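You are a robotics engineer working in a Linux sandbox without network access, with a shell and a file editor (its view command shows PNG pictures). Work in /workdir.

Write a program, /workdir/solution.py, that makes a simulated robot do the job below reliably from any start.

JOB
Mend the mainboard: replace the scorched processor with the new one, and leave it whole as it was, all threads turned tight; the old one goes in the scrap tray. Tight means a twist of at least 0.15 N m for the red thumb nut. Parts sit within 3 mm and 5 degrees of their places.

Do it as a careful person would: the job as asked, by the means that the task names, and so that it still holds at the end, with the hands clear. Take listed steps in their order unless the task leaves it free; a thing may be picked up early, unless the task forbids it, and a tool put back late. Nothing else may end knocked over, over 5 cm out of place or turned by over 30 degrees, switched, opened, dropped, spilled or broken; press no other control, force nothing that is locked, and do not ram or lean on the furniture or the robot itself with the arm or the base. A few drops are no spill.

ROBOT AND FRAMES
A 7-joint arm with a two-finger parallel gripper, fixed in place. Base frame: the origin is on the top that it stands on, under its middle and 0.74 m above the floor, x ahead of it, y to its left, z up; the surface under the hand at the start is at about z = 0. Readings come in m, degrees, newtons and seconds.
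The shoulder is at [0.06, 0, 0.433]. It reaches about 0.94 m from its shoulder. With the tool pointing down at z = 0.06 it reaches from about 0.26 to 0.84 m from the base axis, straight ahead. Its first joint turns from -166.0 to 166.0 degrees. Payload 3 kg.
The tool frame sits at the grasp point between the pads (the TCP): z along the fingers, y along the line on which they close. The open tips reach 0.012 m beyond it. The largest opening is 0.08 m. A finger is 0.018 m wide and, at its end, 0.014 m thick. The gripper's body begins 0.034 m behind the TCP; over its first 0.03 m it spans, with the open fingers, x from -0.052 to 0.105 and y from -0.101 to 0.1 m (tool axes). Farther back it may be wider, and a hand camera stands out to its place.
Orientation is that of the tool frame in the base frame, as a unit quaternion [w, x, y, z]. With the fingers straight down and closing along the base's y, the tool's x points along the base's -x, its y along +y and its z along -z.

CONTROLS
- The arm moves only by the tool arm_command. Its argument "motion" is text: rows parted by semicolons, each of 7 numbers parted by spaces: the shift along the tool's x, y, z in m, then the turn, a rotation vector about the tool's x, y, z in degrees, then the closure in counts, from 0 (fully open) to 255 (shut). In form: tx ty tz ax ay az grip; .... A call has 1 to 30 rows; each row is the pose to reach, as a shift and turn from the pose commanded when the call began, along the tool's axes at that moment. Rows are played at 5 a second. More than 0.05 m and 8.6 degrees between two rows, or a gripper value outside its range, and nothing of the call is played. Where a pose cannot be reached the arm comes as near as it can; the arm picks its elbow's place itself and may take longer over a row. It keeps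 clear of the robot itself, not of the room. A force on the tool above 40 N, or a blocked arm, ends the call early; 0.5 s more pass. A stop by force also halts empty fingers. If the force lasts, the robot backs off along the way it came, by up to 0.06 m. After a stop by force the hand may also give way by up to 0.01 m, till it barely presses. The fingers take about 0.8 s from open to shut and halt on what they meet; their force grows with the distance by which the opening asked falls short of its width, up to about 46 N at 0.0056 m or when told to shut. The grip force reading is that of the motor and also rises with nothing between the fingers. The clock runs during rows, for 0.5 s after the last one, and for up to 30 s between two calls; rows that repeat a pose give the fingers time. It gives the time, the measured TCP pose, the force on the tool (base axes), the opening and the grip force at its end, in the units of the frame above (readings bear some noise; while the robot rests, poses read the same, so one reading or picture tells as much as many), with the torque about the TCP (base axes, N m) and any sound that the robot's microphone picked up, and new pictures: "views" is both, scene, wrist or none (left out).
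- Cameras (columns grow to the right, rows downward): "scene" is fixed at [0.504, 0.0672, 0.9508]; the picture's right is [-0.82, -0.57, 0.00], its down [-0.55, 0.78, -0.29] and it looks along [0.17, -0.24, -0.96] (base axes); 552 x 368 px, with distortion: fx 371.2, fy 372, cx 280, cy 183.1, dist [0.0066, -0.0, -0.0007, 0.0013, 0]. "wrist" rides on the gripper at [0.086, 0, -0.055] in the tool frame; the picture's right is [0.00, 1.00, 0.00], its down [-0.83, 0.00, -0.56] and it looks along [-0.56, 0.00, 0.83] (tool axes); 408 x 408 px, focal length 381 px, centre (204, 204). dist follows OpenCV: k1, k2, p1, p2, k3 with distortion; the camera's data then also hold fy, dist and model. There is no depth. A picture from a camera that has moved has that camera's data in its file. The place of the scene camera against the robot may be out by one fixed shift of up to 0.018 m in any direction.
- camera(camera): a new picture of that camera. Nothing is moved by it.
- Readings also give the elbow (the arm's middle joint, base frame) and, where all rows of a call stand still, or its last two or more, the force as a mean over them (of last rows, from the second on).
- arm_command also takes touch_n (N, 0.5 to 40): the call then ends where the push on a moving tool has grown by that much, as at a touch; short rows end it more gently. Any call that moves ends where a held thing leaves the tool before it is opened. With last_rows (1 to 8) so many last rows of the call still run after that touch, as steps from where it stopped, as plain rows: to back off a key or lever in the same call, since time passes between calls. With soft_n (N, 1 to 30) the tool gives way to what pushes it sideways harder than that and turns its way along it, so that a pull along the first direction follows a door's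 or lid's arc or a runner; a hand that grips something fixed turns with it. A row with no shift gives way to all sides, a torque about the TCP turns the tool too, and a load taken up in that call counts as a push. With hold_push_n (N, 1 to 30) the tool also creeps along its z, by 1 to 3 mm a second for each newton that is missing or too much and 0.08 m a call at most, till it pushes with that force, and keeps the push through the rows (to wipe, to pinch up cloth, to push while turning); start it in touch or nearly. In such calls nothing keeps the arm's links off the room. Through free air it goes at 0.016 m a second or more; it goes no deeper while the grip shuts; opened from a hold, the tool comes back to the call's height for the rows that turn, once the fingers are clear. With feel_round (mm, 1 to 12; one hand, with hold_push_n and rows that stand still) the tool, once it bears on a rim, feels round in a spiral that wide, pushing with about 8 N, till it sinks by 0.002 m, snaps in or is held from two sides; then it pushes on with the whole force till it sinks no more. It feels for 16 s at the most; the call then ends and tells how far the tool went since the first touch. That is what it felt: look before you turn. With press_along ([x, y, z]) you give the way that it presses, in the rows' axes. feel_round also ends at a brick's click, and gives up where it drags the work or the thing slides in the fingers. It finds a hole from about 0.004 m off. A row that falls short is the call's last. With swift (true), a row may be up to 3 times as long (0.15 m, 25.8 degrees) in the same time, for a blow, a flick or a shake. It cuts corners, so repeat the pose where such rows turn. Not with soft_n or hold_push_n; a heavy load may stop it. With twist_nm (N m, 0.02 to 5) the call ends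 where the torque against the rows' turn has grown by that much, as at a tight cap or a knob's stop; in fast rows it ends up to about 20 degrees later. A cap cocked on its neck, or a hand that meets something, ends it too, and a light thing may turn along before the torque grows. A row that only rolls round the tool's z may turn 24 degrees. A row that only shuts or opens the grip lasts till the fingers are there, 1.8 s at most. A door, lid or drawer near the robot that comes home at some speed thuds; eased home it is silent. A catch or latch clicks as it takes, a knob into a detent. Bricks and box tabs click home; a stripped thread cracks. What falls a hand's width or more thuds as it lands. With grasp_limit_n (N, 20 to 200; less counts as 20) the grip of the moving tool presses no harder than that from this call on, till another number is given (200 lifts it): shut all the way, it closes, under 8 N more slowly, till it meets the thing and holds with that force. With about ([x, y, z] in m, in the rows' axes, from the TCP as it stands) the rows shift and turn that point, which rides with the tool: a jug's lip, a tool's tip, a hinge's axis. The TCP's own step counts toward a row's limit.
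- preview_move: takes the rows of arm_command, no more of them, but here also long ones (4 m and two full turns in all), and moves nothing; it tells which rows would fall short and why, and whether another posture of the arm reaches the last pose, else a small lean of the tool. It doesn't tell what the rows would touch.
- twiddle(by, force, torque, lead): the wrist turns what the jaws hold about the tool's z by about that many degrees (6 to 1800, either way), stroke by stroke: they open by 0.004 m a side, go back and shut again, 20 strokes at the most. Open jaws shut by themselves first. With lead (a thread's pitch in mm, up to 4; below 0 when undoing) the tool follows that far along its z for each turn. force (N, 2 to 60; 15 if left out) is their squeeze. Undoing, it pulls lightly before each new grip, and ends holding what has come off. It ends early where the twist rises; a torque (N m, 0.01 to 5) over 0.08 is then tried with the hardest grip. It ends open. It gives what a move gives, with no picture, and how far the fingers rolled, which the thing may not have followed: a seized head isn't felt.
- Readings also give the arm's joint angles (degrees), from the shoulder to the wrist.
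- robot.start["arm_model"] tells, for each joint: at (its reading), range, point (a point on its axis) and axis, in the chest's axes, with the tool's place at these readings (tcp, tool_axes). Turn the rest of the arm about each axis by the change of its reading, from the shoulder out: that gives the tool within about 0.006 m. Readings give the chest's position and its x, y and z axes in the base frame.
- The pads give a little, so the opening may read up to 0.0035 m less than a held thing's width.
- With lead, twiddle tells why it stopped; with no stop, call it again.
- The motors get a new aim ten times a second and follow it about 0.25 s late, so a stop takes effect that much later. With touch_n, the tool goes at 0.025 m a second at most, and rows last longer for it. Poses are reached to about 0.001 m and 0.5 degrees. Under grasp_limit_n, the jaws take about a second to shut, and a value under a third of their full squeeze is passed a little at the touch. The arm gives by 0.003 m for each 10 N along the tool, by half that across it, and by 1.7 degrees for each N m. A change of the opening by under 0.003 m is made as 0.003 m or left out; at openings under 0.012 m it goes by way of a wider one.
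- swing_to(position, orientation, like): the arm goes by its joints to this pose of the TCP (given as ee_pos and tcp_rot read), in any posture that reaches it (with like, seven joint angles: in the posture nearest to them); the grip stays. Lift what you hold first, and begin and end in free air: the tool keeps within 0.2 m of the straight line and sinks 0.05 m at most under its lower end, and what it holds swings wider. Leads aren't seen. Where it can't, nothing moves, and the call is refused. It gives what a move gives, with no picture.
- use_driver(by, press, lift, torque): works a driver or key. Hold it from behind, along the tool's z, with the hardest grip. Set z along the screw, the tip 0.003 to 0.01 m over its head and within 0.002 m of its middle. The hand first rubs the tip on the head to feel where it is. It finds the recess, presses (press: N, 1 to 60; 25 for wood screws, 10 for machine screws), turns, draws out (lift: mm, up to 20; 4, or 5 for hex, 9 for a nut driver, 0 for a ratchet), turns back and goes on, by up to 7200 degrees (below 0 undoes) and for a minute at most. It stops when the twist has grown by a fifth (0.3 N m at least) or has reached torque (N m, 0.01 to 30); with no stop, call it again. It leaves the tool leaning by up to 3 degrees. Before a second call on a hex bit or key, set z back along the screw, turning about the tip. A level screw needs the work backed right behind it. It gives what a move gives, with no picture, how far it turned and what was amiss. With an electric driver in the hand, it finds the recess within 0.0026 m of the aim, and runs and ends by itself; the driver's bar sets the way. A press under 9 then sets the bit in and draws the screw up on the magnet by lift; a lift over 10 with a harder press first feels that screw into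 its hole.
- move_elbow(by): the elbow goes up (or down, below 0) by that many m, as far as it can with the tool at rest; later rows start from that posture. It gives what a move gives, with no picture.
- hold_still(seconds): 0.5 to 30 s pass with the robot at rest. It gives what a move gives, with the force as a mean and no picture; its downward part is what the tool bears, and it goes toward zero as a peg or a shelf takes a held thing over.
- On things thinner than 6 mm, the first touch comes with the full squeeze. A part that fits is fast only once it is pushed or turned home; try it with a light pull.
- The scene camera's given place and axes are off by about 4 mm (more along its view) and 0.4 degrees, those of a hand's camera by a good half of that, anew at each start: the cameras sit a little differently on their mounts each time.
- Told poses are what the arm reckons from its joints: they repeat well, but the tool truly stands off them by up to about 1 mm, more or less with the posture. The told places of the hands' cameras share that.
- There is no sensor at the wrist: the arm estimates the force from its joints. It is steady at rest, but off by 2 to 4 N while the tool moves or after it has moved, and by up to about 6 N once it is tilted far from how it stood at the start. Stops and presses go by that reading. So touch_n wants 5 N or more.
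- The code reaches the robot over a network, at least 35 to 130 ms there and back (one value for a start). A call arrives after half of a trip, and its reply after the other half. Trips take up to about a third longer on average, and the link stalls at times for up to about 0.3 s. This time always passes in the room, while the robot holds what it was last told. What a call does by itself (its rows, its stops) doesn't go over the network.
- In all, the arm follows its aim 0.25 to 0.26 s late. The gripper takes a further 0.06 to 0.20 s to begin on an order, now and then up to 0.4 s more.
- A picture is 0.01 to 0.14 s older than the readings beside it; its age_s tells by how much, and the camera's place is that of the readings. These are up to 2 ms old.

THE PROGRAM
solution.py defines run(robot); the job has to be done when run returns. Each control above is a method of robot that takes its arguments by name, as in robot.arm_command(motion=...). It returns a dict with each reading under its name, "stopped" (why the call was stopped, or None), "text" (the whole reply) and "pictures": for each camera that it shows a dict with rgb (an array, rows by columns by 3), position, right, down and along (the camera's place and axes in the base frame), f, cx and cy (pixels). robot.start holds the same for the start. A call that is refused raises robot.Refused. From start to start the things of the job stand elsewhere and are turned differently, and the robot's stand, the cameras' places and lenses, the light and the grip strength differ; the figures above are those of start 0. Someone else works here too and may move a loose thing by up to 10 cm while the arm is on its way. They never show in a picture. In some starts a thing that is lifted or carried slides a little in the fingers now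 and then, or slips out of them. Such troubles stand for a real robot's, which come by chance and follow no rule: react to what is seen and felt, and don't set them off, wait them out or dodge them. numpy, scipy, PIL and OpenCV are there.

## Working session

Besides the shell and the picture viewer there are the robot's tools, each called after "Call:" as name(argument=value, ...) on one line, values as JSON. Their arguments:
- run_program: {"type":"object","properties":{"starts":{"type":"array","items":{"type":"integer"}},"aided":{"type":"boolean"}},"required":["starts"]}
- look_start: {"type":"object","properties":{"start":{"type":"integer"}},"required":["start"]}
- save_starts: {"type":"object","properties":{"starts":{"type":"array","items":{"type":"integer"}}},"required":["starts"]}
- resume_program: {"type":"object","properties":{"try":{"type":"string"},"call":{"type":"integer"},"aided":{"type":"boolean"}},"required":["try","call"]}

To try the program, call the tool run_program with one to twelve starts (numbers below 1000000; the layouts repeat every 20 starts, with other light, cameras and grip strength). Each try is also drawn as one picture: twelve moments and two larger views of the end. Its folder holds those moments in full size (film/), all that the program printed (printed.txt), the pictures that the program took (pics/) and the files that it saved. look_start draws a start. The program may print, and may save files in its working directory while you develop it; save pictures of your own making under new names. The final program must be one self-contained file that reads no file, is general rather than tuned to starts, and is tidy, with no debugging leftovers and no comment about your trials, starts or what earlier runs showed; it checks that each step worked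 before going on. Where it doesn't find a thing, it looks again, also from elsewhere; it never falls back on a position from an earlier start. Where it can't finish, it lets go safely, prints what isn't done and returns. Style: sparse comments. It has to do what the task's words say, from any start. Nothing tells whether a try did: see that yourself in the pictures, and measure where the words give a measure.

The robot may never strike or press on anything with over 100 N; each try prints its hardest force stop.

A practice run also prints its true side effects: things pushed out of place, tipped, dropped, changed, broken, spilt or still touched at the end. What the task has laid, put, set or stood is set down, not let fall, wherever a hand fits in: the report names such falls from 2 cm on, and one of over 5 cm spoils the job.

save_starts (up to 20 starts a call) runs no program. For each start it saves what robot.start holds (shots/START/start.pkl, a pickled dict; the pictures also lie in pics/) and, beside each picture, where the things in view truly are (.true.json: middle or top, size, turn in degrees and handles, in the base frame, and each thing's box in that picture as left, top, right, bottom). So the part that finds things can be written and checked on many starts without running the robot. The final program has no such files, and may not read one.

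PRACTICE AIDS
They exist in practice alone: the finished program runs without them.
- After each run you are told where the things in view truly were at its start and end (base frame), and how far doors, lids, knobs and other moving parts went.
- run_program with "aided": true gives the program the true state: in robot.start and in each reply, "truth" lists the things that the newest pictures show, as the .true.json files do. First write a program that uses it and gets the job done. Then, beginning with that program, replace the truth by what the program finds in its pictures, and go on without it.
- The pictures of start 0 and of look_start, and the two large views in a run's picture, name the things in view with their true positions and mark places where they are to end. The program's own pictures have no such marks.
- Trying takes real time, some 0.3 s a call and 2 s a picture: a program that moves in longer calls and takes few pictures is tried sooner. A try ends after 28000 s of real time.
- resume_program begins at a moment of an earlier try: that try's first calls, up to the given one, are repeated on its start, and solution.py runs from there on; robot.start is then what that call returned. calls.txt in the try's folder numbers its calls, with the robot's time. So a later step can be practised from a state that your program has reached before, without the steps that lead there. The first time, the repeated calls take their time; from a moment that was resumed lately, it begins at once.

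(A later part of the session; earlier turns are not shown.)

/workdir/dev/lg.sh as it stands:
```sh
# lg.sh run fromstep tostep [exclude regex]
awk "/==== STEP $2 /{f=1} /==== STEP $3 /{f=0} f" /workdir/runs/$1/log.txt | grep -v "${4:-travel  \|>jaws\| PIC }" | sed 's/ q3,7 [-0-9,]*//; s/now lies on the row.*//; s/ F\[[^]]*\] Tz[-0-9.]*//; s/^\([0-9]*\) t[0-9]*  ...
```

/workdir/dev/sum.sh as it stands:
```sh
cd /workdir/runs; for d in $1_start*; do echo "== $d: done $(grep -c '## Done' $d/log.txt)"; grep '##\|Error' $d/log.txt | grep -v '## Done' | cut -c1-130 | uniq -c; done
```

Call:
run_program(starts=[21,25,26,31,32,33,35,36,38,43,49,50], aided=true)

```text
start 21: the program ran to its end; ended at 1247 s after 412 calls; force stops 0; side effects: none; picture: runs/015_start21/film.png
truly, at the start (base frame, m): processor middle [0.675, -0.085, 0.018], turned 180.0 degrees; finned cooler middle [0.58, -0.253, 0.04], turned -180.0 degrees; red thumb nut middle [0.63, -0.253, 0.051], turned -180.0 degrees; red thumb nut middle [0.53, -0.253, 0.051], turned -180.0 degrees; scrap tray top [0.496, -0.099, 0.004], turned -93.0 degrees; scrap tray middle [0.496, -0.099, 0.011], turned -93.0 degrees; chip stand middle [0.675, -0.085, 0.008], turned 180.0 degrees; cartridge fuse middle [0.32, -0.119, 0.011], turned -180.0 degrees; mainboard middle [0.58, -0.245, 0.02], turned -180.0 degrees; white triac carton middle [0.785, -0.12, 0.009], turned -90.0 degrees; fuse rest middle [0.32, -0.14, 0.005], turned 180.0 degrees; cartridge fuse middle [0.32, -0.163, 0.011], turned -180.0 degrees; ring choke middle [0.25, -0.115, 0.007], turned -180.0 degrees
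truly, at the end (base frame, m): finned cooler middle [0.578, -0.255, 0.04], turned 179.0 degrees; red thumb nut middle [0.628, -0.255, 0.05], turned 44.0 degrees; red thumb nut middle [0.528, -0.253, 0.05], turned 53.0 degrees; scorched processor middle [0.504, -0.099, 0.007], turned -93.0 degrees; scrap tray top [0.496, -0.098, 0.004], turned -93.0 degrees; mainboard middle [0.578, -0.246, 0.02], turned 179.0 degrees; scrap tray middle [0.496, -0.098, 0.011], turned -93.0 degrees; chip stand middle [0.675, -0.085, 0.008], turned -180.0 degrees; orange fuse carton middle [0.785, -0.25, 0.009], turned -90.0 degrees; leaflet middle [0.61, -0.539, 0.133], turned 180.0 degrees; white triac carton middle [0.785, -0.12, 0.009], turned -90.0 degrees; fuse rest middle [0.32, -0.14, 0.005], turned 180.0 degrees; cartridge fuse middle [0.32, -0.119, 0.011], turned -180.0 degrees; blue mailer right inner wall middle [0.879, -0.159, 0.002], turned to 0.0 degrees (shut 90.0, open 0.0); dimmer cover middle [0.247, -0.345, 0.041], turned 180.0 degrees; blue mailer right wall top middle [0.912, -0.159, 0.002], turned to 0.0 degrees (shut 90.0, open 0.0)
truly, parts that move: blue mailer right inner wall turns from 90 (shut) to 0 (open) degrees: 0 at the start, 0 to 0 on the way, 0 at the end; blue mailer right wall top turns from 90 (shut) to 0 (open) degrees: 0 at the start, 0 to 0 on the way, 0 at the end; blue mailer right outer wall turns from 90 (shut) to 0 (open) degrees: -0 at the start, -0 to -0 on the way, -0 at the end; blue mailer right back ear turns from 90 (shut) to 0 (open) degrees: 0 at the start, 0 to 0 on the way, 0 at the end; blue mailer right lid wing turns from 90 (shut) to 0 (open) degrees: 0 at the start, 0 to 0 on the way, 0 at the end; blue mailer right front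 ear turns from 90 (shut) to 0 (open) degrees: -0 at the start, -0 to -0 on the way, -0 at the end

start 25: the program ran to its end; ended at 1181 s after 340 calls; force stops 0; side effects: none; picture: runs/015_start25/film.png
truly, at the start (base frame, m): processor middle [0.725, -0.085, 0.018], turned 180.0 degrees; finned cooler middle [0.63, -0.253, 0.04], turned -180.0 degrees; red thumb nut middle [0.68, -0.253, 0.051], turned -180.0 degrees; red thumb nut middle [0.58, -0.253, 0.051], turned -180.0 degrees; scrap tray top [0.578, -0.079, 0.004], turned -179.0 degrees; scrap tray middle [0.578, -0.079, 0.011], turned -179.0 degrees; cartridge fuse middle [0.37, -0.119, 0.011], turned -180.0 degrees; fuse rest middle [0.37, -0.14, 0.005], turned 180.0 degrees; cartridge fuse middle [0.37, -0.163, 0.011], turned -180.0 degrees; ring choke middle [0.3, -0.115, 0.007], turned -180.0 degrees; chip stand middle [0.725, -0.085, 0.008], turned 180.0 degrees; triac module middle [0.235, -0.115, 0.017], turned 180.0 degrees; ring choke middle [0.3, -0.175, 0.007], turned -180.0 degrees
truly, at the end (base frame, m): finned cooler middle [0.63, -0.253, 0.04], turned -180.0 degrees; red thumb nut middle [0.679, -0.253, 0.051], turned 3.0 degrees; red thumb nut middle [0.579, -0.254, 0.05], turned -64.0 degrees; scorched processor middle [0.579, -0.08, 0.007], turned 1.0 degrees; scrap tray top [0.578, -0.079, 0.004], turned -179.0 degrees; mainboard middle [0.629, -0.245, 0.02], turned -180.0 degrees; scrap tray middle [0.578, -0.079, 0.011], turned -179.0 degrees; chip stand middle [0.725, -0.085, 0.008], turned -180.0 degrees; orange fuse carton middle [0.835, -0.25, 0.009], turned -90.0 degrees; leaflet middle [0.66, -0.539, 0.133], turned 180.0 degrees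; white triac carton middle [0.835, -0.12, 0.009], turned -90.0 degrees; cartridge fuse middle [0.37, -0.163, 0.011], turned -180.0 degrees; fuse rest middle [0.37, -0.14, 0.005], turned 180.0 degrees; cartridge fuse middle [0.37, -0.119, 0.011], turned -180.0 degrees; blue mailer right inner wall middle [0.929, -0.159, 0.002], turned to 0.0 degrees (shut 90.0, open 0.0); dimmer cover middle [0.297, -0.345, 0.041], turned 180.0 degrees
truly, parts that move: blue mailer right inner wall turns from 90 (shut) to 0 (open) degrees: 0 at the start, 0 to 0 on the way, 0 at the end; blue mailer right wall top turns from 90 (shut) to 0 (open) degrees: 0 at the start, 0 to 0 on the way, 0 at the end; blue mailer right back ear turns from 90 (shut) to 0 (open) degrees: 0 at the start, 0 to 0 on the way, 0 at the end; blue mailer right outer wall turns from 90 (shut) to 0 (open) degrees: -0 at the start, -0 to -0 on the way, -0 at the end; blue mailer right lid wing turns from 90 (shut) to 0 (open) degrees: 0 at the start, 0 to 0 on the way, 0 at the end; blue mailer right front ear turns from 90 (shut) to 0 (open) degrees: -0 at the start, -0 to -0 on the way, -0 at the end

start 26: the program ran to its end; ended at 1192 s after 354 calls; force stops 0; side effects: none; picture: runs/015_start26/film.png
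truly, at the start (base frame, m): processor middle [0.625, -0.085, 0.018], turned 180.0 degrees; finned cooler middle [0.53, -0.253, 0.04], turned -180.0 degrees; red thumb nut middle [0.58, -0.253, 0.051], turned -180.0 degrees; red thumb nut middle [0.48, -0.253, 0.051], turned -180.0 degrees; scrap tray top [0.518, -0.076, 0.004], turned -14.0 degrees; dimmer cover middle [0.197, -0.345, 0.041], turned 180.0 degrees; cartridge fuse middle [0.27, -0.163, 0.011], turned -180.0 degrees; fuse rest middle [0.27, -0.14, 0.005], turned 180.0 degrees; ring choke middle [0.2, -0.175, 0.007], turned -180.0 degrees; cartridge fuse middle [0.27, -0.119, 0.011], turned -180.0 degrees; orange relay middle [0.135, -0.227, 0.014], turned 180.0 degrees; triac module middle [0.135, -0.175, 0.017], turned 180.0 degrees; ring choke middle [0.2, -0.115, 0.007], turned -180.0 degrees; mainboard middle [0.53, -0.245, 0.02], turned -180.0 degrees; triac module middle [0.135, -0.115, 0.017], turned 180.0 degrees; scrap tray middle [0.518, -0.076, 0.011], turned -14.0 degrees
truly, at the end (base frame, m): finned cooler middle [0.529, -0.253, 0.04], turned 180.0 degrees; red thumb nut middle [0.578, -0.253, 0.051], turned -7.0 degrees; red thumb nut middle [0.478, -0.253, 0.05], turned -34.0 degrees; scorched processor middle [0.518, -0.077, 0.007], turned -14.0 degrees; scrap tray top [0.517, -0.075, 0.004], turned -14.0 degrees; mainboard middle [0.528, -0.245, 0.02], turned 180.0 degrees; scrap tray middle [0.517, -0.075, 0.011], turned -14.0 degrees; chip stand middle [0.625, -0.085, 0.008], turned -180.0 degrees; orange fuse carton middle [0.735, -0.25, 0.009], turned -90.0 degrees; leaflet middle [0.56, -0.539, 0.133], turned 180.0 degrees; white triac carton middle [0.735, -0.12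, 0.009], turned -90.0 degrees; cartridge fuse middle [0.27, -0.163, 0.011], turned -180.0 degrees; fuse rest middle [0.27, -0.14, 0.005], turned 180.0 degrees; cartridge fuse middle [0.27, -0.119, 0.011], turned -180.0 degrees; blue mailer right inner wall middle [0.829, -0.159, 0.002], turned to 0.0 degrees (shut 90.0, open 0.0); dimmer cover middle [0.197, -0.345, 0.041], turned 180.0 degrees
truly, parts that move: blue mailer right inner wall turns from 90 (shut) to 0 (open) degrees: 0 at the start, 0 to 0 on the way, 0 at the end; blue mailer right wall top turns from 90 (shut) to 0 (open) degrees: 0 at the start, 0 to 0 on the way, 0 at the end; blue mailer right back ear turns from 90 (shut) to 0 (open) degrees: 0 at the start, 0 to 0 on the way, 0 at the end; blue mailer right outer wall turns from 90 (shut) to 0 (open) degrees: -0 at the start, -0 to -0 on the way, -0 at the end; blue mailer right lid wing turns from 90 (shut) to 0 (open) degrees: 0 at the start, 0 to 0 on the way, 0 at the end; blue mailer right front ear turns from 90 (shut) to 0 (open) degrees: -0 at the start, -0 to -0 on the way, -0 at the end

start 31: the program ran to its end; ended at 1152 s after 337 calls; force stops 0; side effects: none; picture: runs/015_start31/film.png
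truly, at the start (base frame, m): processor middle [0.725, -0.185, 0.018], turned 180.0 degrees; finned cooler middle [0.63, -0.353, 0.04], turned -180.0 degrees; red thumb nut middle [0.68, -0.353, 0.051], turned -180.0 degrees; red thumb nut middle [0.58, -0.353, 0.051], turned -180.0 degrees; scrap tray top [0.523, -0.178, 0.004], turned 167.0 degrees; scrap tray middle [0.523, -0.178, 0.011], turned 167.0 degrees; chip stand middle [0.725, -0.185, 0.008], turned 180.0 degrees; cartridge fuse middle [0.37, -0.219, 0.011], turned -180.0 degrees; fuse rest middle [0.37, -0.24, 0.005], turned 180.0 degrees; cartridge fuse middle [0.37, -0.263, 0.011], turned -180.0 degrees; ring choke middle [0.3, -0.215, 0.007], turned -180.0 degrees; mainboard middle [0.63, -0.345, 0.02], turned -180.0 degrees; white triac carton middle [0.835, -0.22, 0.009], turned -90.0 degrees; ring choke middle [0.3, -0.275, 0.007], turned -180.0 degrees; triac module middle [0.235, -0.215, 0.017], turned 180.0 degrees
truly, at the end (base frame, m): finned cooler middle [0.629, -0.352, 0.04], turned 180.0 degrees; red thumb nut middle [0.679, -0.352, 0.051], turned 152.0 degrees; red thumb nut middle [0.579, -0.351, 0.05], turned -69.0 degrees; scorched processor middle [0.522, -0.177, 0.007], turned -13.0 degrees; scrap tray top [0.522, -0.178, 0.004], turned 167.0 degrees; mainboard middle [0.629, -0.343, 0.02], turned 180.0 degrees; chip stand middle [0.725, -0.185, 0.008], turned 180.0 degrees; scrap tray middle [0.522, -0.178, 0.011], turned 167.0 degrees; orange fuse carton middle [0.835, -0.35, 0.009], turned -90.0 degrees; leaflet middle [0.66, -0.639, 0.133], turned 180.0 degrees; white triac carton middle [0.835, -0.22, 0.009], turned -90.0 degrees; fuse rest middle [0.37, -0.24, 0.005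], turned 180.0 degrees; cartridge fuse middle [0.37, -0.219, 0.011], turned -180.0 degrees; blue mailer right inner wall middle [0.929, -0.259, 0.002], turned to 0.0 degrees (shut 90.0, open 0.0); dimmer cover middle [0.297, -0.445, 0.041], turned 180.0 degrees; blue mailer right wall top middle [0.962, -0.259, 0.002], turned to 0.0 degrees (shut 90.0, open 0.0)
truly, parts that move: blue mailer right inner wall turns from 90 (shut) to 0 (open) degrees: 0 at the start, 0 to 0 on the way, 0 at the end; blue mailer right wall top turns from 90 (shut) to 0 (open) degrees: 0 at the start, 0 to 0 on the way, 0 at the end; blue mailer right back ear turns from 90 (shut) to 0 (open) degrees: 0 at the start, 0 to 0 on the way, 0 at the end; blue mailer right outer wall turns from 90 (shut) to 0 (open) degrees: -0 at the start, -0 to -0 on the way, -0 at the end; blue mailer right lid wing turns from 90 (shut) to 0 (open) degrees: 0 at the start, 0 to 0 on the way, 0 at the end; blue mailer right front ear turns from 90 (shut) to 0 (open) degrees: -0 at the start, -0 to -0 on the way, -0 at the end

start 32: the program ran to its end; ended at 1192 s after 333 calls; force stops 0; side effects: none; picture: runs/015_start32/film.png
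truly, at the start (base frame, m): processor middle [0.675, -0.135, 0.018], turned 180.0 degrees; finned cooler middle [0.58, -0.303, 0.04], turned -180.0 degrees; red thumb nut middle [0.63, -0.303, 0.051], turned -180.0 degrees; red thumb nut middle [0.53, -0.303, 0.051], turned -180.0 degrees; scrap tray top [0.545, -0.142, 0.004], turned -165.0 degrees; scrap tray middle [0.545, -0.142, 0.011], turned -165.0 degrees; mainboard middle [0.58, -0.295, 0.02], turned 180.0 degrees; ring choke middle [0.25, -0.165, 0.007], turned 180.0 degrees; chip stand middle [0.675, -0.135, 0.008], turned 180.0 degrees; triac module middle [0.185, -0.165, 0.017], turned 180.0 degrees; dimmer cover middle [0.247, -0.395, 0.041], turned 180.0 degrees; white triac carton middle [0.785, -0.17, 0.009], turned -90.0 degrees
truly, at the end (base frame, m): finned cooler middle [0.581, -0.307, 0.04], turned 177.0 degrees; red thumb nut middle [0.631, -0.31, 0.051], turned -24.0 degrees; red thumb nut middle [0.531, -0.304, 0.05], turned 39.0 degrees; scorched processor middle [0.545, -0.142, 0.007], turned -165.0 degrees; scrap tray top [0.544, -0.142, 0.004], turned -165.0 degrees; mainboard middle [0.581, -0.299, 0.02], turned 177.0 degrees; scrap tray middle [0.544, -0.142, 0.011], turned -165.0 degrees; chip stand middle [0.675, -0.135, 0.008], turned 180.0 degrees; orange fuse carton middle [0.785, -0.3, 0.009], turned -90.0 degrees; leaflet middle [0.61, -0.589, 0.133], turned 180.0 degrees; white triac carton middle [0.785, -0.17, 0.009], turned -90.0 degrees; fuse rest middle [0.32, -0.19, 0.005], turned 180.0 degrees; cartridge fuse middle [0.32, -0.169, 0.011], turned -180.0 degrees; blue mailer right inner wall middle [0.879, -0.209, 0.002], turned to 0.0 degrees (shut 90.0, open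 0.0); dimmer cover middle [0.247, -0.395, 0.041], turned 180.0 degrees; blue mailer right wall top middle [0.912, -0.209, 0.002], turned to 0.0 degrees (shut 90.0, open 0.0)
truly, parts that move: blue mailer right inner wall turns from 90 (shut) to 0 (open) degrees: 0 at the start, 0 to 0 on the way, 0 at the end; blue mailer right wall top turns from 90 (shut) to 0 (open) degrees: 0 at the start, 0 to 0 on the way, 0 at the end; blue mailer right lid wing turns from 90 (shut) to 0 (open) degrees: 0 at the start, 0 to 0 on the way, 0 at the end; blue mailer right back ear turns from 90 (shut) to 0 (open) degrees: 0 at the start, 0 to 0 on the way, 0 at the end; blue mailer right outer wall turns from 90 (shut) to 0 (open) degrees: -0 at the start, -0 to -0 on the way, -0 at the end; blue mailer right front ear turns from 90 (shut) to 0 (open) degrees: -0 at the start, -0 to -0 on the way, -0 at the end

start 33: the program ran to its end; ended at 1089 s after 306 calls; force stops 0; side effects: none; picture: runs/015_start33/film.png
truly, at the start (base frame, m): processor middle [0.725, -0.085, 0.018], turned 180.0 degrees; finned cooler middle [0.63, -0.253, 0.04], turned -180.0 degrees; red thumb nut middle [0.68, -0.253, 0.051], turned -180.0 degrees; red thumb nut middle [0.58, -0.253, 0.051], turned -180.0 degrees; scorched processor middle [0.63, -0.253, 0.024], turned 180.0 degrees; scrap tray top [0.617, -0.084, 0.004], turned 53.0 degrees; dimmer cover middle [0.297, -0.345, 0.041], turned 180.0 degrees; leaflet middle [0.065, -0.539, 0.133], turned 180.0 degrees; orange relay middle [0.235, -0.227, 0.014], turned 180.0 degrees; cross screwdriver middle [0.065, -0.4, 0.015], turned -180.0 degrees; screw rack middle [0.065, -0.347, 0.006], turned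 180.0 degrees; triac module middle [0.235, -0.175, 0.017], turned 180.0 degrees; ring choke middle [0.3, -0.175, 0.007], turned -180.0 degrees; cartridge fuse middle [0.37, -0.163, 0.011], turned -180.0 degrees; fuse rest middle [0.37, -0.14, 0.005], turned 180.0 degrees; dimmer chassis middle [0.065, -0.206, 0.029], turned 180.0 degrees
truly, at the end (base frame, m): finned cooler middle [0.628, -0.256, 0.04], turned 179.0 degrees; red thumb nut middle [0.679, -0.257, 0.051], turned -21.0 degrees; red thumb nut middle [0.579, -0.255, 0.05], turned -43.0 degrees; scorched processor middle [0.618, -0.085, 0.007], turned -127.0 degrees; scrap tray top [0.617, -0.085, 0.004], turned 53.0 degrees; mainboard middle [0.63, -0.248, 0.02], turned 179.0 degrees; scrap tray middle [0.617, -0.085, 0.011], turned 53.0 degrees; chip stand middle [0.725, -0.085, 0.008], turned -180.0 degrees; orange fuse carton middle [0.835, -0.25, 0.009], turned -90.0 degrees; leaflet middle [0.66, -0.539, 0.133], turned 180.0 degrees; white triac carton middle [0.835, -0.12, 0.009], turned -90.0 degrees; fuse rest middle [0.37, -0.14, 0.005], turned 180.0 degrees; blue mailer right inner wall middle [0.929, -0.159, 0.002], turned to 0.0 degrees (shut 90.0, open 0.0); dimmer cover middle [0.297, -0.345, 0.041], turned 180.0 degrees; blue mailer right wall top middle [0.962, -0.159, 0.002], turned to 0.0 degrees (shut 90.0, open 0.0)
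truly, parts that move: blue mailer right inner wall turns from 90 (shut) to 0 (open) degrees: 0 at the start, 0 to 0 on the way, 0 at the end; blue mailer right lid wing turns from 90 (shut) to 0 (open) degrees: 0 at the start, 0 to 0 on the way, 0 at the end; blue mailer right wall top turns from 90 (shut) to 0 (open) degrees: 0 at the start, 0 to 0 on the way, 0 at the end; blue mailer right back ear turns from 90 (shut) to 0 (open) degrees: 0 at the start, 0 to 0 on the way, 0 at the end; blue mailer right outer wall turns from 90 (shut) to 0 (open) degrees: -0 at the start, -0 to -0 on the way, -0 at the end; blue mailer right front ear turns from 90 (shut) to 0 (open) degrees: -0 at the start, -0 to -0 on the way, -0 at the end

start 35: the program ran to its end; ended at 1177 s after 353 calls; force stops 0; side effects: none; picture: runs/015_start35/film.png
truly, at the start (base frame, m): processor middle [0.725, -0.085, 0.018], turned 180.0 degrees; finned cooler middle [0.63, -0.253, 0.04], turned -180.0 degrees; red thumb nut middle [0.68, -0.253, 0.051], turned -180.0 degrees; red thumb nut middle [0.58, -0.253, 0.051], turned -180.0 degrees; scrap tray top [0.621, -0.087, 0.004], turned -174.0 degrees; dimmer cover middle [0.297, -0.345, 0.041], turned 180.0 degrees; leaflet middle [0.065, -0.539, 0.133], turned 180.0 degrees; orange relay middle [0.235, -0.227, 0.014], turned 180.0 degrees; cross screwdriver middle [0.065, -0.4, 0.015], turned -180.0 degrees; screw rack middle [0.065, -0.347, 0.006], turned 180.0 degrees; triac module middle [0.235, -0.175, 0.017], turned 180.0 degrees; ring choke middle [0.3, -0.175, 0.007], turned -180.0 degrees; cartridge fuse middle [0.37, -0.163, 0.011], turned -180.0 degrees; fuse rest middle [0.37, -0.14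, 0.005], turned 180.0 degrees; triac module middle [0.235, -0.115, 0.017], turned 180.0 degrees; dimmer chassis middle [0.065, -0.206, 0.029], turned 180.0 degrees
truly, at the end (base frame, m): finned cooler middle [0.631, -0.255, 0.04], turned -180.0 degrees; red thumb nut middle [0.68, -0.256, 0.051], turned -17.0 degrees; red thumb nut middle [0.58, -0.255, 0.05], turned 10.0 degrees; scorched processor middle [0.625, -0.087, 0.007], turned -173.0 degrees; scrap tray top [0.625, -0.087, 0.004], turned -173.0 degrees; mainboard middle [0.63, -0.248, 0.02], turned 180.0 degrees; scrap tray middle [0.625, -0.087, 0.011], turned -173.0 degrees; chip stand middle [0.725, -0.085, 0.008], turned -180.0 degrees; orange fuse carton middle [0.835, -0.25, 0.009], turned -90.0 degrees; leaflet middle [0.66, -0.539, 0.133], turned 180.0 degrees; white triac carton middle [0.835, -0.12, 0.009], turned -90.0 degrees; fuse rest middle [0.37, -0.14, 0.005], turned 180.0 degrees; cartridge fuse middle [0.37, -0.119, 0.011], turned -180.0 degrees; blue mailer right inner wall middle [0.929, -0.159, 0.002], turned to 0.0 degrees (shut 90.0, open 0.0); dimmer cover middle [0.297, -0.345, 0.041], turned 180.0 degrees; blue mailer right wall top middle [0.962, -0.159, 0.002], turned to 0.0 degrees (shut 90.0, open 0.0)
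truly, parts that move: blue mailer right inner wall turns from 90 (shut) to 0 (open) degrees: 0 at the start, 0 to 0 on the way, 0 at the end; blue mailer right wall top turns from 90 (shut) to 0 (open) degrees: 0 at the start, 0 to 0 on the way, 0 at the end; blue mailer right back ear turns from 90 (shut) to 0 (open) degrees: 0 at the start, 0 to 0 on the way, 0 at the end; blue mailer right outer wall turns from 90 (shut) to 0 (open) degrees: -0 at the start, -0 to -0 on the way, -0 at the end; blue mailer right lid wing turns from 90 (shut) to 0 (open) degrees: 0 at the start, 0 to 0 on the way, 0 at the end; blue mailer right front ear turns from 90 (shut) to 0 (open) degrees: -0 at the start, -0 to -0 on the way, -0 at the end

start 36: the program ran to its end; ended at 1136 s after 311 calls; force stops 0; side effects: none; picture: runs/015_start36/film.png
truly, at the start (base frame, m): processor middle [0.675, -0.185, 0.018], turned 180.0 degrees; finned cooler middle [0.58, -0.353, 0.04], turned -180.0 degrees; red thumb nut middle [0.63, -0.353, 0.051], turned -180.0 degrees; red thumb nut middle [0.53, -0.353, 0.051], turned -180.0 degrees; scrap tray top [0.543, -0.187, 0.004], turned -123.0 degrees; cartridge fuse middle [0.32, -0.219, 0.011], turned -180.0 degrees; cartridge fuse middle [0.32, -0.263, 0.011], turned -180.0 degrees; fuse rest middle [0.32, -0.24, 0.005], turned 180.0 degrees; ring choke middle [0.25, -0.275, 0.007], turned -180.0 degrees; scrap tray middle [0.543, -0.187, 0.011], turned -123.0 degrees; dimmer cover middle [0.247, -0.445, 0.041], turned 180.0 degrees; mainboard middle [0.58, -0.345, 0.02], turned -180.0 degrees
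truly, at the end (base frame, m): finned cooler middle [0.578, -0.351, 0.04], turned 180.0 degrees; red thumb nut middle [0.629, -0.351, 0.051], turned 146.0 degrees; red thumb nut middle [0.529, -0.35, 0.05], turned -55.0 degrees; scorched processor middle [0.545, -0.186, 0.007], turned -123.0 degrees; scrap tray top [0.545, -0.186, 0.004], turned -123.0 degrees; mainboard middle [0.579, -0.342, 0.02], turned 180.0 degrees; scrap tray middle [0.545, -0.186, 0.011], turned -123.0 degrees; chip stand middle [0.675, -0.185, 0.008], turned 180.0 degrees; orange fuse carton middle [0.785, -0.35, 0.009], turned -90.0 degrees; leaflet middle [0.61, -0.639, 0.133], turned 180.0 degrees; white triac carton middle [0.785, -0.22, 0.009], turned -90.0 degrees; cartridge fuse middle [0.32, -0.263, 0.011], turned -180.0 degrees; fuse rest middle [0.32, -0.24, 0.005], turned 180.0 degrees; blue mailer right inner wall middle [0.879, -0.259, 0.002], turned to 0.0 degrees (shut 90.0, open 0.0); dimmer cover middle [0.247, -0.445, 0.041], turned 180.0 degrees; ring choke middle [0.25, -0.275, 0.007], turned -180.0 degrees
truly, parts that move: blue mailer right inner wall turns from 90 (shut) to 0 (open) degrees: 0 at the start, 0 to 0 on the way, 0 at the end; blue mailer right wall top turns from 90 (shut) to 0 (open) degrees: 0 at the start, 0 to 0 on the way, 0 at the end; blue mailer right back ear turns from 90 (shut) to 0 (open) degrees: 0 at the start, 0 to 0 on the way, 0 at the end; blue mailer right lid wing turns from 90 (shut) to 0 (open) degrees: 0 at the start, 0 to 0 on the way, 0 at the end; blue mailer right outer wall turns from 90 (shut) to 0 (open) degrees: -0 at the start, -0 to -0 on the way, -0 at the end; blue mailer right front ear turns from 90 (shut) to 0 (open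) degrees: -0 at the start, -0 to -0 on the way, -0 at the end

start 38: the program ran to its end; ended at 1239 s after 379 calls; force stops 0; side effects: none; picture: runs/015_start38/film.png
truly, at the start (base frame, m): processor middle [0.725, -0.135, 0.018], turned 180.0 degrees; finned cooler middle [0.63, -0.303, 0.04], turned -180.0 degrees; red thumb nut middle [0.68, -0.303, 0.051], turned -180.0 degrees; red thumb nut middle [0.58, -0.303, 0.051], turned -180.0 degrees; scrap tray top [0.605, -0.143, 0.004], turned 27.0 degrees; fuse rest middle [0.37, -0.19, 0.005], turned 180.0 degrees; cartridge fuse middle [0.37, -0.213, 0.011], turned -180.0 degrees; scrap tray middle [0.605, -0.143, 0.011], turned 27.0 degrees; ring choke middle [0.3, -0.165, 0.007], turned 180.0 degrees; ring choke middle [0.3, -0.225, 0.007], turned 180.0 degrees; triac module middle [0.235, -0.165, 0.017], turned 180.0 degrees; triac module middle [0.235, -0.225, 0.017], turned 180.0 degrees; chip stand middle [0.725, -0.135, 0.008], turned 180.0 degrees; mainboard middle [0.63, -0.295, 0.02], turned 180.0 degrees; orange relay middle [0.235, -0.277, 0.014], turned 180.0 degrees; dimmer cover middle [0.297, -0.395, 0.041], turned 180.0 degrees
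truly, at the end (base frame, m): finned cooler middle [0.628, -0.3, 0.04], turned 178.0 degrees; red thumb nut middle [0.678, -0.301, 0.051], turned 103.0 degrees; red thumb nut middle [0.578, -0.297, 0.05], turned -110.0 degrees; scorched processor middle [0.605, -0.144, 0.007], turned -153.0 degrees; mainboard middle [0.628, -0.291, 0.02], turned 178.0 degrees; scrap tray middle [0.606, -0.144, 0.011], turned 27.0 degrees; chip stand middle [0.725, -0.135, 0.008], turned 180.0 degrees; orange fuse carton middle [0.835, -0.3, 0.009], turned -90.0 degrees; leaflet middle [0.66, -0.589, 0.133], turned 180.0 degrees; white triac carton middle [0.835, -0.17, 0.009], turned -90.0 degrees; cartridge fuse middle [0.37, -0.213, 0.011], turned -180.0 degrees; fuse rest middle [0.37, -0.19, 0.005], turned 180.0 degrees; blue mailer right inner wall middle [0.929, -0.209, 0.002], turned to 0.0 degrees (shut 90.0, open 0.0); dimmer cover middle [0.297, -0.395, 0.041], turned 180.0 degrees; blue mailer right wall top middle [0.962, -0.209, 0.002], turned to 0.0 degrees (shut 90.0, open 0.0)
truly, parts that move: blue mailer right inner wall turns from 90 (shut) to 0 (open) degrees: 0 at the start, 0 to 0 on the way, 0 at the end; blue mailer right wall top turns from 90 (shut) to 0 (open) degrees: 0 at the start, 0 to 0 on the way, 0 at the end; blue mailer right back ear turns from 90 (shut) to 0 (open) degrees: 0 at the start, 0 to 0 on the way, 0 at the end; blue mailer right lid wing turns from 90 (shut) to 0 (open) degrees: 0 at the start, 0 to 0 on the way, 0 at the end; blue mailer right outer wall turns from 90 (shut) to 0 (open) degrees: -0 at the start, -0 to -0 on the way, -0 at the end; blue mailer right front ear turns from 90 (shut) to 0 (open) degrees: -0 at the start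, -0 to -0 on the way, -0 at the end

start 43: the program ran to its end; ended at 1202 s after 339 calls; force stops 0; side effects: none; picture: runs/015_start43/film.png
truly, at the start (base frame, m): processor middle [0.625, -0.135, 0.018], turned 180.0 degrees; finned cooler middle [0.53, -0.303, 0.04], turned -180.0 degrees; red thumb nut middle [0.58, -0.303, 0.051], turned -180.0 degrees; red thumb nut middle [0.48, -0.303, 0.051], turned -180.0 degrees; scrap tray top [0.503, -0.105, 0.004], turned -178.0 degrees; scrap tray middle [0.503, -0.105, 0.011], turned -178.0 degrees; chip stand middle [0.625, -0.135, 0.008], turned 180.0 degrees; mainboard middle [0.53, -0.295, 0.02], turned -180.0 degrees; white triac carton middle [0.735, -0.17, 0.009], turned -90.0 degrees
truly, at the end (base frame, m): finned cooler middle [0.529, -0.302, 0.04], turned 179.0 degrees; red thumb nut middle [0.579, -0.303, 0.051], turned -46.0 degrees; red thumb nut middle [0.479, -0.301, 0.05], turned -34.0 degrees; scorched processor middle [0.503, -0.105, 0.007], turned -179.0 degrees; scrap tray top [0.502, -0.106, 0.004], turned -178.0 degrees; mainboard middle [0.529, -0.294, 0.02], turned 179.0 degrees; chip stand middle [0.625, -0.135, 0.008], turned 180.0 degrees; scrap tray middle [0.502, -0.106, 0.011], turned -178.0 degrees; orange fuse carton middle [0.735, -0.3, 0.009], turned -90.0 degrees; leaflet middle [0.56, -0.589, 0.133], turned 180.0 degrees; white triac carton middle [0.735, -0.17, 0.009], turned -90.0 degrees; fuse rest middle [0.27, -0.19, 0.005], turned 180.0 degrees; blue mailer right inner wall middle [0.829, -0.209, 0.002], turned to 0.0 degrees (shut 90.0, open 0.0); dimmer cover middle [0.197, -0.395, 0.041], turned 180.0 degrees; blue mailer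 right wall top middle [0.862, -0.209, 0.002], turned to 0.0 degrees (shut 90.0, open 0.0)
truly, parts that move: blue mailer right inner wall turns from 90 (shut) to 0 (open) degrees: 0 at the start, 0 to 0 on the way, 0 at the end; blue mailer right wall top turns from 90 (shut) to 0 (open) degrees: 0 at the start, 0 to 0 on the way, 0 at the end; blue mailer right back ear turns from 90 (shut) to 0 (open) degrees: 0 at the start, 0 to 0 on the way, 0 at the end; blue mailer right outer wall turns from 90 (shut) to 0 (open) degrees: -0 at the start, -0 to -0 on the way, -0 at the end; blue mailer right lid wing turns from 90 (shut) to 0 (open) degrees: 0 at the start, 0 to 0 on the way, 0 at the end; blue mailer right front ear turns from 90 (shut) to 0 (open) degrees: -0 at the start, -0 to -0 on the way, -0 at the end

start 49: the program ran to its end; ended at 1181 s after 345 calls; force stops 0; side effects: none; picture: runs/015_start49/film.png
truly, at the start (base frame, m): processor middle [0.725, -0.085, 0.018], turned 180.0 degrees; finned cooler middle [0.63, -0.253, 0.04], turned -180.0 degrees; red thumb nut middle [0.68, -0.253, 0.051], turned -180.0 degrees; red thumb nut middle [0.58, -0.253, 0.051], turned -180.0 degrees; scrap tray top [0.567, -0.075, 0.004], turned -126.0 degrees; scrap tray middle [0.567, -0.075, 0.011], turned -126.0 degrees; cartridge fuse middle [0.37, -0.119, 0.011], turned -180.0 degrees; fuse rest middle [0.37, -0.14, 0.005], turned 180.0 degrees; cartridge fuse middle [0.37, -0.163, 0.011], turned -180.0 degrees; ring choke middle [0.3, -0.175, 0.007], turned -180.0 degrees; chip stand middle [0.725, -0.085, 0.008], turned 180.0 degrees; mainboard middle [0.63, -0.245, 0.02], turned -180.0 degrees
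truly, at the end (base frame, m): finned cooler middle [0.631, -0.256, 0.04], turned 178.0 degrees; red thumb nut middle [0.681, -0.258, 0.05], turned -33.0 degrees; red thumb nut middle [0.581, -0.255, 0.05], turned -33.0 degrees; scorched processor middle [0.569, -0.075, 0.007], turned -126.0 degrees; scrap tray top [0.568, -0.074, 0.004], turned -126.0 degrees; mainboard middle [0.631, -0.249, 0.02], turned 178.0 degrees; scrap tray middle [0.568, -0.074, 0.011], turned -126.0 degrees; chip stand middle [0.725, -0.085, 0.008], turned 180.0 degrees; orange fuse carton middle [0.835, -0.25, 0.009], turned -90.0 degrees; leaflet middle [0.66, -0.539, 0.133], turned 180.0 degrees; white triac carton middle [0.835, -0.12, 0.009], turned -90.0 degrees; cartridge fuse middle [0.37, -0.163, 0.011], turned -180.0 degrees; fuse rest middle [0.37, -0.14, 0.005], turned 180.0 degrees; cartridge fuse middle [0.37, -0.119, 0.011], turned -180.0 degrees; blue mailer right inner wall middle [0.929, -0.159, 0.002], turned to 0.0 degrees (shut 90.0, open 0.0); dimmer cover middle [0.297, -0.345, 0.041], turned 180.0 degrees
truly, parts that move: blue mailer right inner wall turns from 90 (shut) to 0 (open) degrees: 0 at the start, 0 to 0 on the way, 0 at the end; blue mailer right wall top turns from 90 (shut) to 0 (open) degrees: 0 at the start, 0 to 0 on the way, 0 at the end; blue mailer right back ear turns from 90 (shut) to 0 (open) degrees: 0 at the start, 0 to 0 on the way, 0 at the end; blue mailer right outer wall turns from 90 (shut) to 0 (open) degrees: -0 at the start, -0 to -0 on the way, -0 at the end; blue mailer right lid wing turns from 90 (shut) to 0 (open) degrees: 0 at the start, 0 to 0 on the way, 0 at the end; blue mailer right front ear turns from 90 (shut) to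 0 (open) degrees: -0 at the start, -0 to -0 on the way, -0 at the end

start 50: the program ran to its end; ended at 870 s after 246 calls; force stops 3, the hardest at 43 N; side effects: none; picture: runs/015_start50/film.png
truly, at the start (base frame, m): processor middle [0.575, -0.085, 0.018], turned 180.0 degrees; finned cooler middle [0.48, -0.253, 0.04], turned -180.0 degrees; red thumb nut middle [0.53, -0.253, 0.051], turned -180.0 degrees; red thumb nut middle [0.43, -0.253, 0.051], turned -180.0 degrees; scrap tray top [0.416, -0.091, 0.004], turned -125.0 degrees; scrap tray middle [0.416, -0.091, 0.011], turned -125.0 degrees; chip stand middle [0.575, -0.085, 0.008], turned 180.0 degrees; white triac carton middle [0.685, -0.12, 0.009], turned -90.0 degrees
truly, at the end (base frame, m): processor middle [0.575, -0.085, 0.018], turned 180.0 degrees; finned cooler middle [0.522, -0.278, 0.042], turned 152.0 degrees; red thumb nut middle [0.596, -0.19, 0.019], turned 44.0 degrees; red thumb nut middle [0.441, -0.374, 0.019], turned -29.0 degrees; scorched processor middle [0.48, -0.252, 0.024], turned 180.0 degrees; scrap tray top [0.416, -0.091, 0.004], turned -125.0 degrees; mainboard middle [0.48, -0.244, 0.02], turned 180.0 degrees; chip stand middle [0.575, -0.085, 0.008], turned 180.0 degrees; scrap tray middle [0.416, -0.091, 0.011], turned -125.0 degrees; orange fuse carton middle [0.685, -0.25, 0.009], turned -90.0 degrees; white triac carton middle [0.685, -0.12, 0.009], turned -90.0 degrees; leaflet middle [0.506, -0.553, 0.133], turned 180.0 degrees; blue mailer right inner wall middle [0.779, -0.159, 0.002], turned to 0.0 degrees (shut 90.0, open 0.0); cartridge fuse middle [0.22, -0.163, 0.011], turned -180.0 degrees; fuse rest middle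 [0.22, -0.14, 0.005], turned 180.0 degrees; blue mailer right wall top middle [0.812, -0.159, 0.002], turned to 0.0 degrees (shut 90.0, open 0.0)
truly, parts that move: blue mailer right inner wall turns from 90 (shut) to 0 (open) degrees: 0 at the start, 0 to 0 on the way, 0 at the end; blue mailer right wall top turns from 90 (shut) to 0 (open) degrees: 0 at the start, 0 to 0 on the way, 0 at the end; blue mailer right lid wing turns from 90 (shut) to 0 (open) degrees: 0 at the start, 0 to 0 on the way, 0 at the end; blue mailer right back ear turns from 90 (shut) to 0 (open) degrees: 0 at the start, 0 to 0 on the way, 0 at the end; blue mailer right outer wall turns from 90 (shut) to 0 (open) degrees: -0 at the start, -0 to -0 on the way, -0 at the end; blue mailer right front ear turns from 90 (shut) to 0 (open) degrees: -0 at the start, -0 to -0 on the way, -0 at the end; blue mailer front wall turns from 90 (shut) to 0 (open) degrees: 0 at the start, 0 to 0 on the way, 0 at the end; blue mailer lid turns from 90 (shut) to 0 (open) degrees: -0 at the start, -0 to -0 on the way, -0 at the end
```

```bash
cd /workdir; sh dev/sum.sh 015; sh dev/lg.sh 015_start50 3 4 'PIC\|>jaws' | head -40
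```

```text
== 015_start21: done 11
      2 ## Mishap: the part slipped out of the fingers
== 015_start25: done 11
== 015_start26: done 11
== 015_start31: done 11
== 015_start32: done 11
      1 ## Mishap: the part slipped out of the fingers
== 015_start33: done 11
== 015_start35: done 11
      1 ## Mishap: the part slipped out of the fingers
== 015_start36: done 11
== 015_start38: done 11
      1 ## Mishap: a pose was out of reach
== 015_start43: done 11
== 015_start49: done 11
== 015_start50: done 3
      1 ## Mishap: the part slipped out of the fingers
      2 ## Mishap: stopped in row 12: the force on the tool passed its limit at 40 N (the readings are from after the stop); the commanded
      1 ## Mishap: stopped in row 15: the force on the tool passed its limit at 43 N (the readings are from after the stop); the commanded
      1 ## Stopped: the cooler is nowhere to be seen. Not done: lift off the cooler; put the scorched processor in the scrap tray; seat th
==== STEP 3 at call 83
84 gaze>travel [ 402.2 -211.4 370.1] y-27.5 tl14.7 w36.3/0.0 
 T red thumb nut [ 596. -190. 19.] 44.0 0 [0.0, 0.038]
87 over_board>travel [ 480.2 -250.4 101.6] y-0.5 tl0.2 w64.3/0.0 
 fit watch_board BOARD 0.96/257 [ 480.03 -250.84 -0.16] y-0.30 tl0.0 d [ 0.02 0.16 0. 0. -0. 0.15] *0/1 first 0.96
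89 pick>close_on [ 479.8 -251. 76.9] y-0.5 tl0.2 w64.3/0.1 
90 close_on>feel {'touch_n': 7} [ 480. -251. 59.6] y-0.1 tl0.2 w64.3/0.1 
91 close_on>feel {'touch_n': 5} [ 479.8 -250.8 46.5] y0.0 tl0.2 w64.3/0.0 
92 take>grasp {'grasp_limit_n': 35} [ 479.8 -250.7 46.4] y0.0 tl0.2 w51.8/36.3 
93 take>rise {'touch_n': 12} [ 480.1 -250.8 61.4] y0.0 tl0.2 w51.8/36.3 
94 set_down>travel [ 566.8 -298.3 68. ] y-39.0 tl0.4 w0.0/27.3 stopped in row 8: the held thing left the tool; the commanded pose is now the measured one
## Mishap: the part slipped out of the fingers
97 gaze>travel [ 494.8 -261.7 189.4] y-27.9 tl0.2 w64.0/0.0 
 T finned cooler [ 522. -278. 42.] 152.0 18 [0.021, 0.063]
 T scorched processor [ 480. -252. 24.] 180.0 0 [0.022, 0.027]
99 gaze>travel [ 524.4 -239.6 177.6] y-89.0 tl0.1 w64.0/0.0 
 fit cross_bearing COOLER 0.36/264 [ 501.56 -275.68 49.05] y3.27 tl0.5 d [-0.91 0.74 0.05 0.23 -0.46 -0.38] *17/23 first 0.23
 fit cross_bearing COOLER 0.30/262 [ 501.15 -274.59 49.78] y3.19 tl5.4 d [-0.34 1.11 0.73 5.13 -0.1 -0.13]
101 gaze>travel [ 423.2 -225.4 369.7] y-27.9 tl5.0 w64.0/0.0 
 fit search COOLER 0.59/262 [ 510.18 -280.28 0.09] y141.74 tl0.0 d [-0.02 -1.11 0.09 -0. -0. 1.37]
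 fit search COOLER 0.46/159 [691.53 -91.52 -0. ] y63.55 tl0.0 d [-0.67 0.04 -0. -0. 0. -2.34]
103 gaze>raise_elbow {'by': 0.2} [ 423.3 -225.4 369.7] y-27.9 tl5.0 w64.0/0.1 out of reach, approached as far as the arm can: row 1
104 gaze>travel [ 507.8 -226.6 177.2] y-88.7 tl0.3 w64.0/0.0 
 fit cross_bearing COOLER 0.60/188 [ 506.95 -276.14 11.52] y140.31 tl1.2 d [ 0.34 2.31 1.51 -1.02 -0.59 -1.43] *4/23 first 0.46
 fit cross_bearing COOLER 0.59/193 [ 506.26 -276.71 11.44] y140.05 tl3.8 d [ 0.17 0.88 -0.08 3.09 0.34 -0.19]
106 measure>travel [ 507.1 -276.7 86.2] y-39.9 tl0.2 w64.0/0.0 
 fit measure COOLER 0.44/162 [ 506.81 -276.52 11.01] y-39.70 tl1.5 d [ 0.3 0.5 -0.42 0.02 -1.47 0.25] *0/25 first 0.44
108 gaze>travel [670.2 -42.3 177.7] y-67.7 tl0.0 w64.0/0.0 
 fit cross_bearing COOLER 0.28/238 [ 639.77 -105.8 60.71] y63.10 tl0.6 d [-0.51 0.25 -0.29 -0.45 0.43 -0.45] *21/23 first 0.27
 fit cross_bearing COOLER 0.34/239 [ 638.98 -105.91 61.4 ] y62.10 tl4.3 d [-0.46 0.66 0.68 3.55 1.51 -0.91]
110 gaze>travel [ 586.4 -144.3 299.7] y-97.9 tl0.3 w64.0/0.0 
 fit search COOLER 0.56/265 [ 498.27 -287.14 -0. ] y175.08 tl0.0 d [-0.67 -0.16 -0. -0. -0. 0.33]
 fit search COOLER 0.55/116 [ 691.07 -103.25 -0.02] y60.40 tl0.0 d [ 0.79 -0.61 -0.02 0. -0. 0.23]
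112 gaze>raise_elbow {'by': 0.2} [ 586.5 -144.3 299.7] y-97.9 tl0.3 w64.0/0.1 out of reach, approached as far as the arm can: row 1
113 gaze>travel [ 497.8 -233.7 177.4] y-90.2 tl0.2 w64.0/0.0 
 fit cross_bearing COOLER 0.38/230 [ 501.69 -281.01 9.68] y175.84 tl0.4 d [ 0.12 -0.84 -0.32 0.02 -0.39 0.76] *4/23 first 0.30
 fit cross_bearing COOLER 0.44/230 [ 501.65 -280.84 9.89] y176.37 tl1.8 d [ 0.06 -0.17 0.21 -0.9 1.19 0.52]
115 gaze>raise_elbow {'by': 0.2} [ 497.8 -233.7 177.4] y-90.2 tl0.2 w64.0/0.0 out of reach, approached as far as the arm can: row 1
116 gaze>travel [669.9 -53.7 177.2] y-68.4 tl0.1 w64.0/0.0 
 fit cross_bearing COOLER 0.24/258 [ 691.19 -103.16 -2.12] y61.35 tl0.6 d [-0.25 0.16 -0.12 0.4 0.38 0.95] *0/23 first 0.24
```

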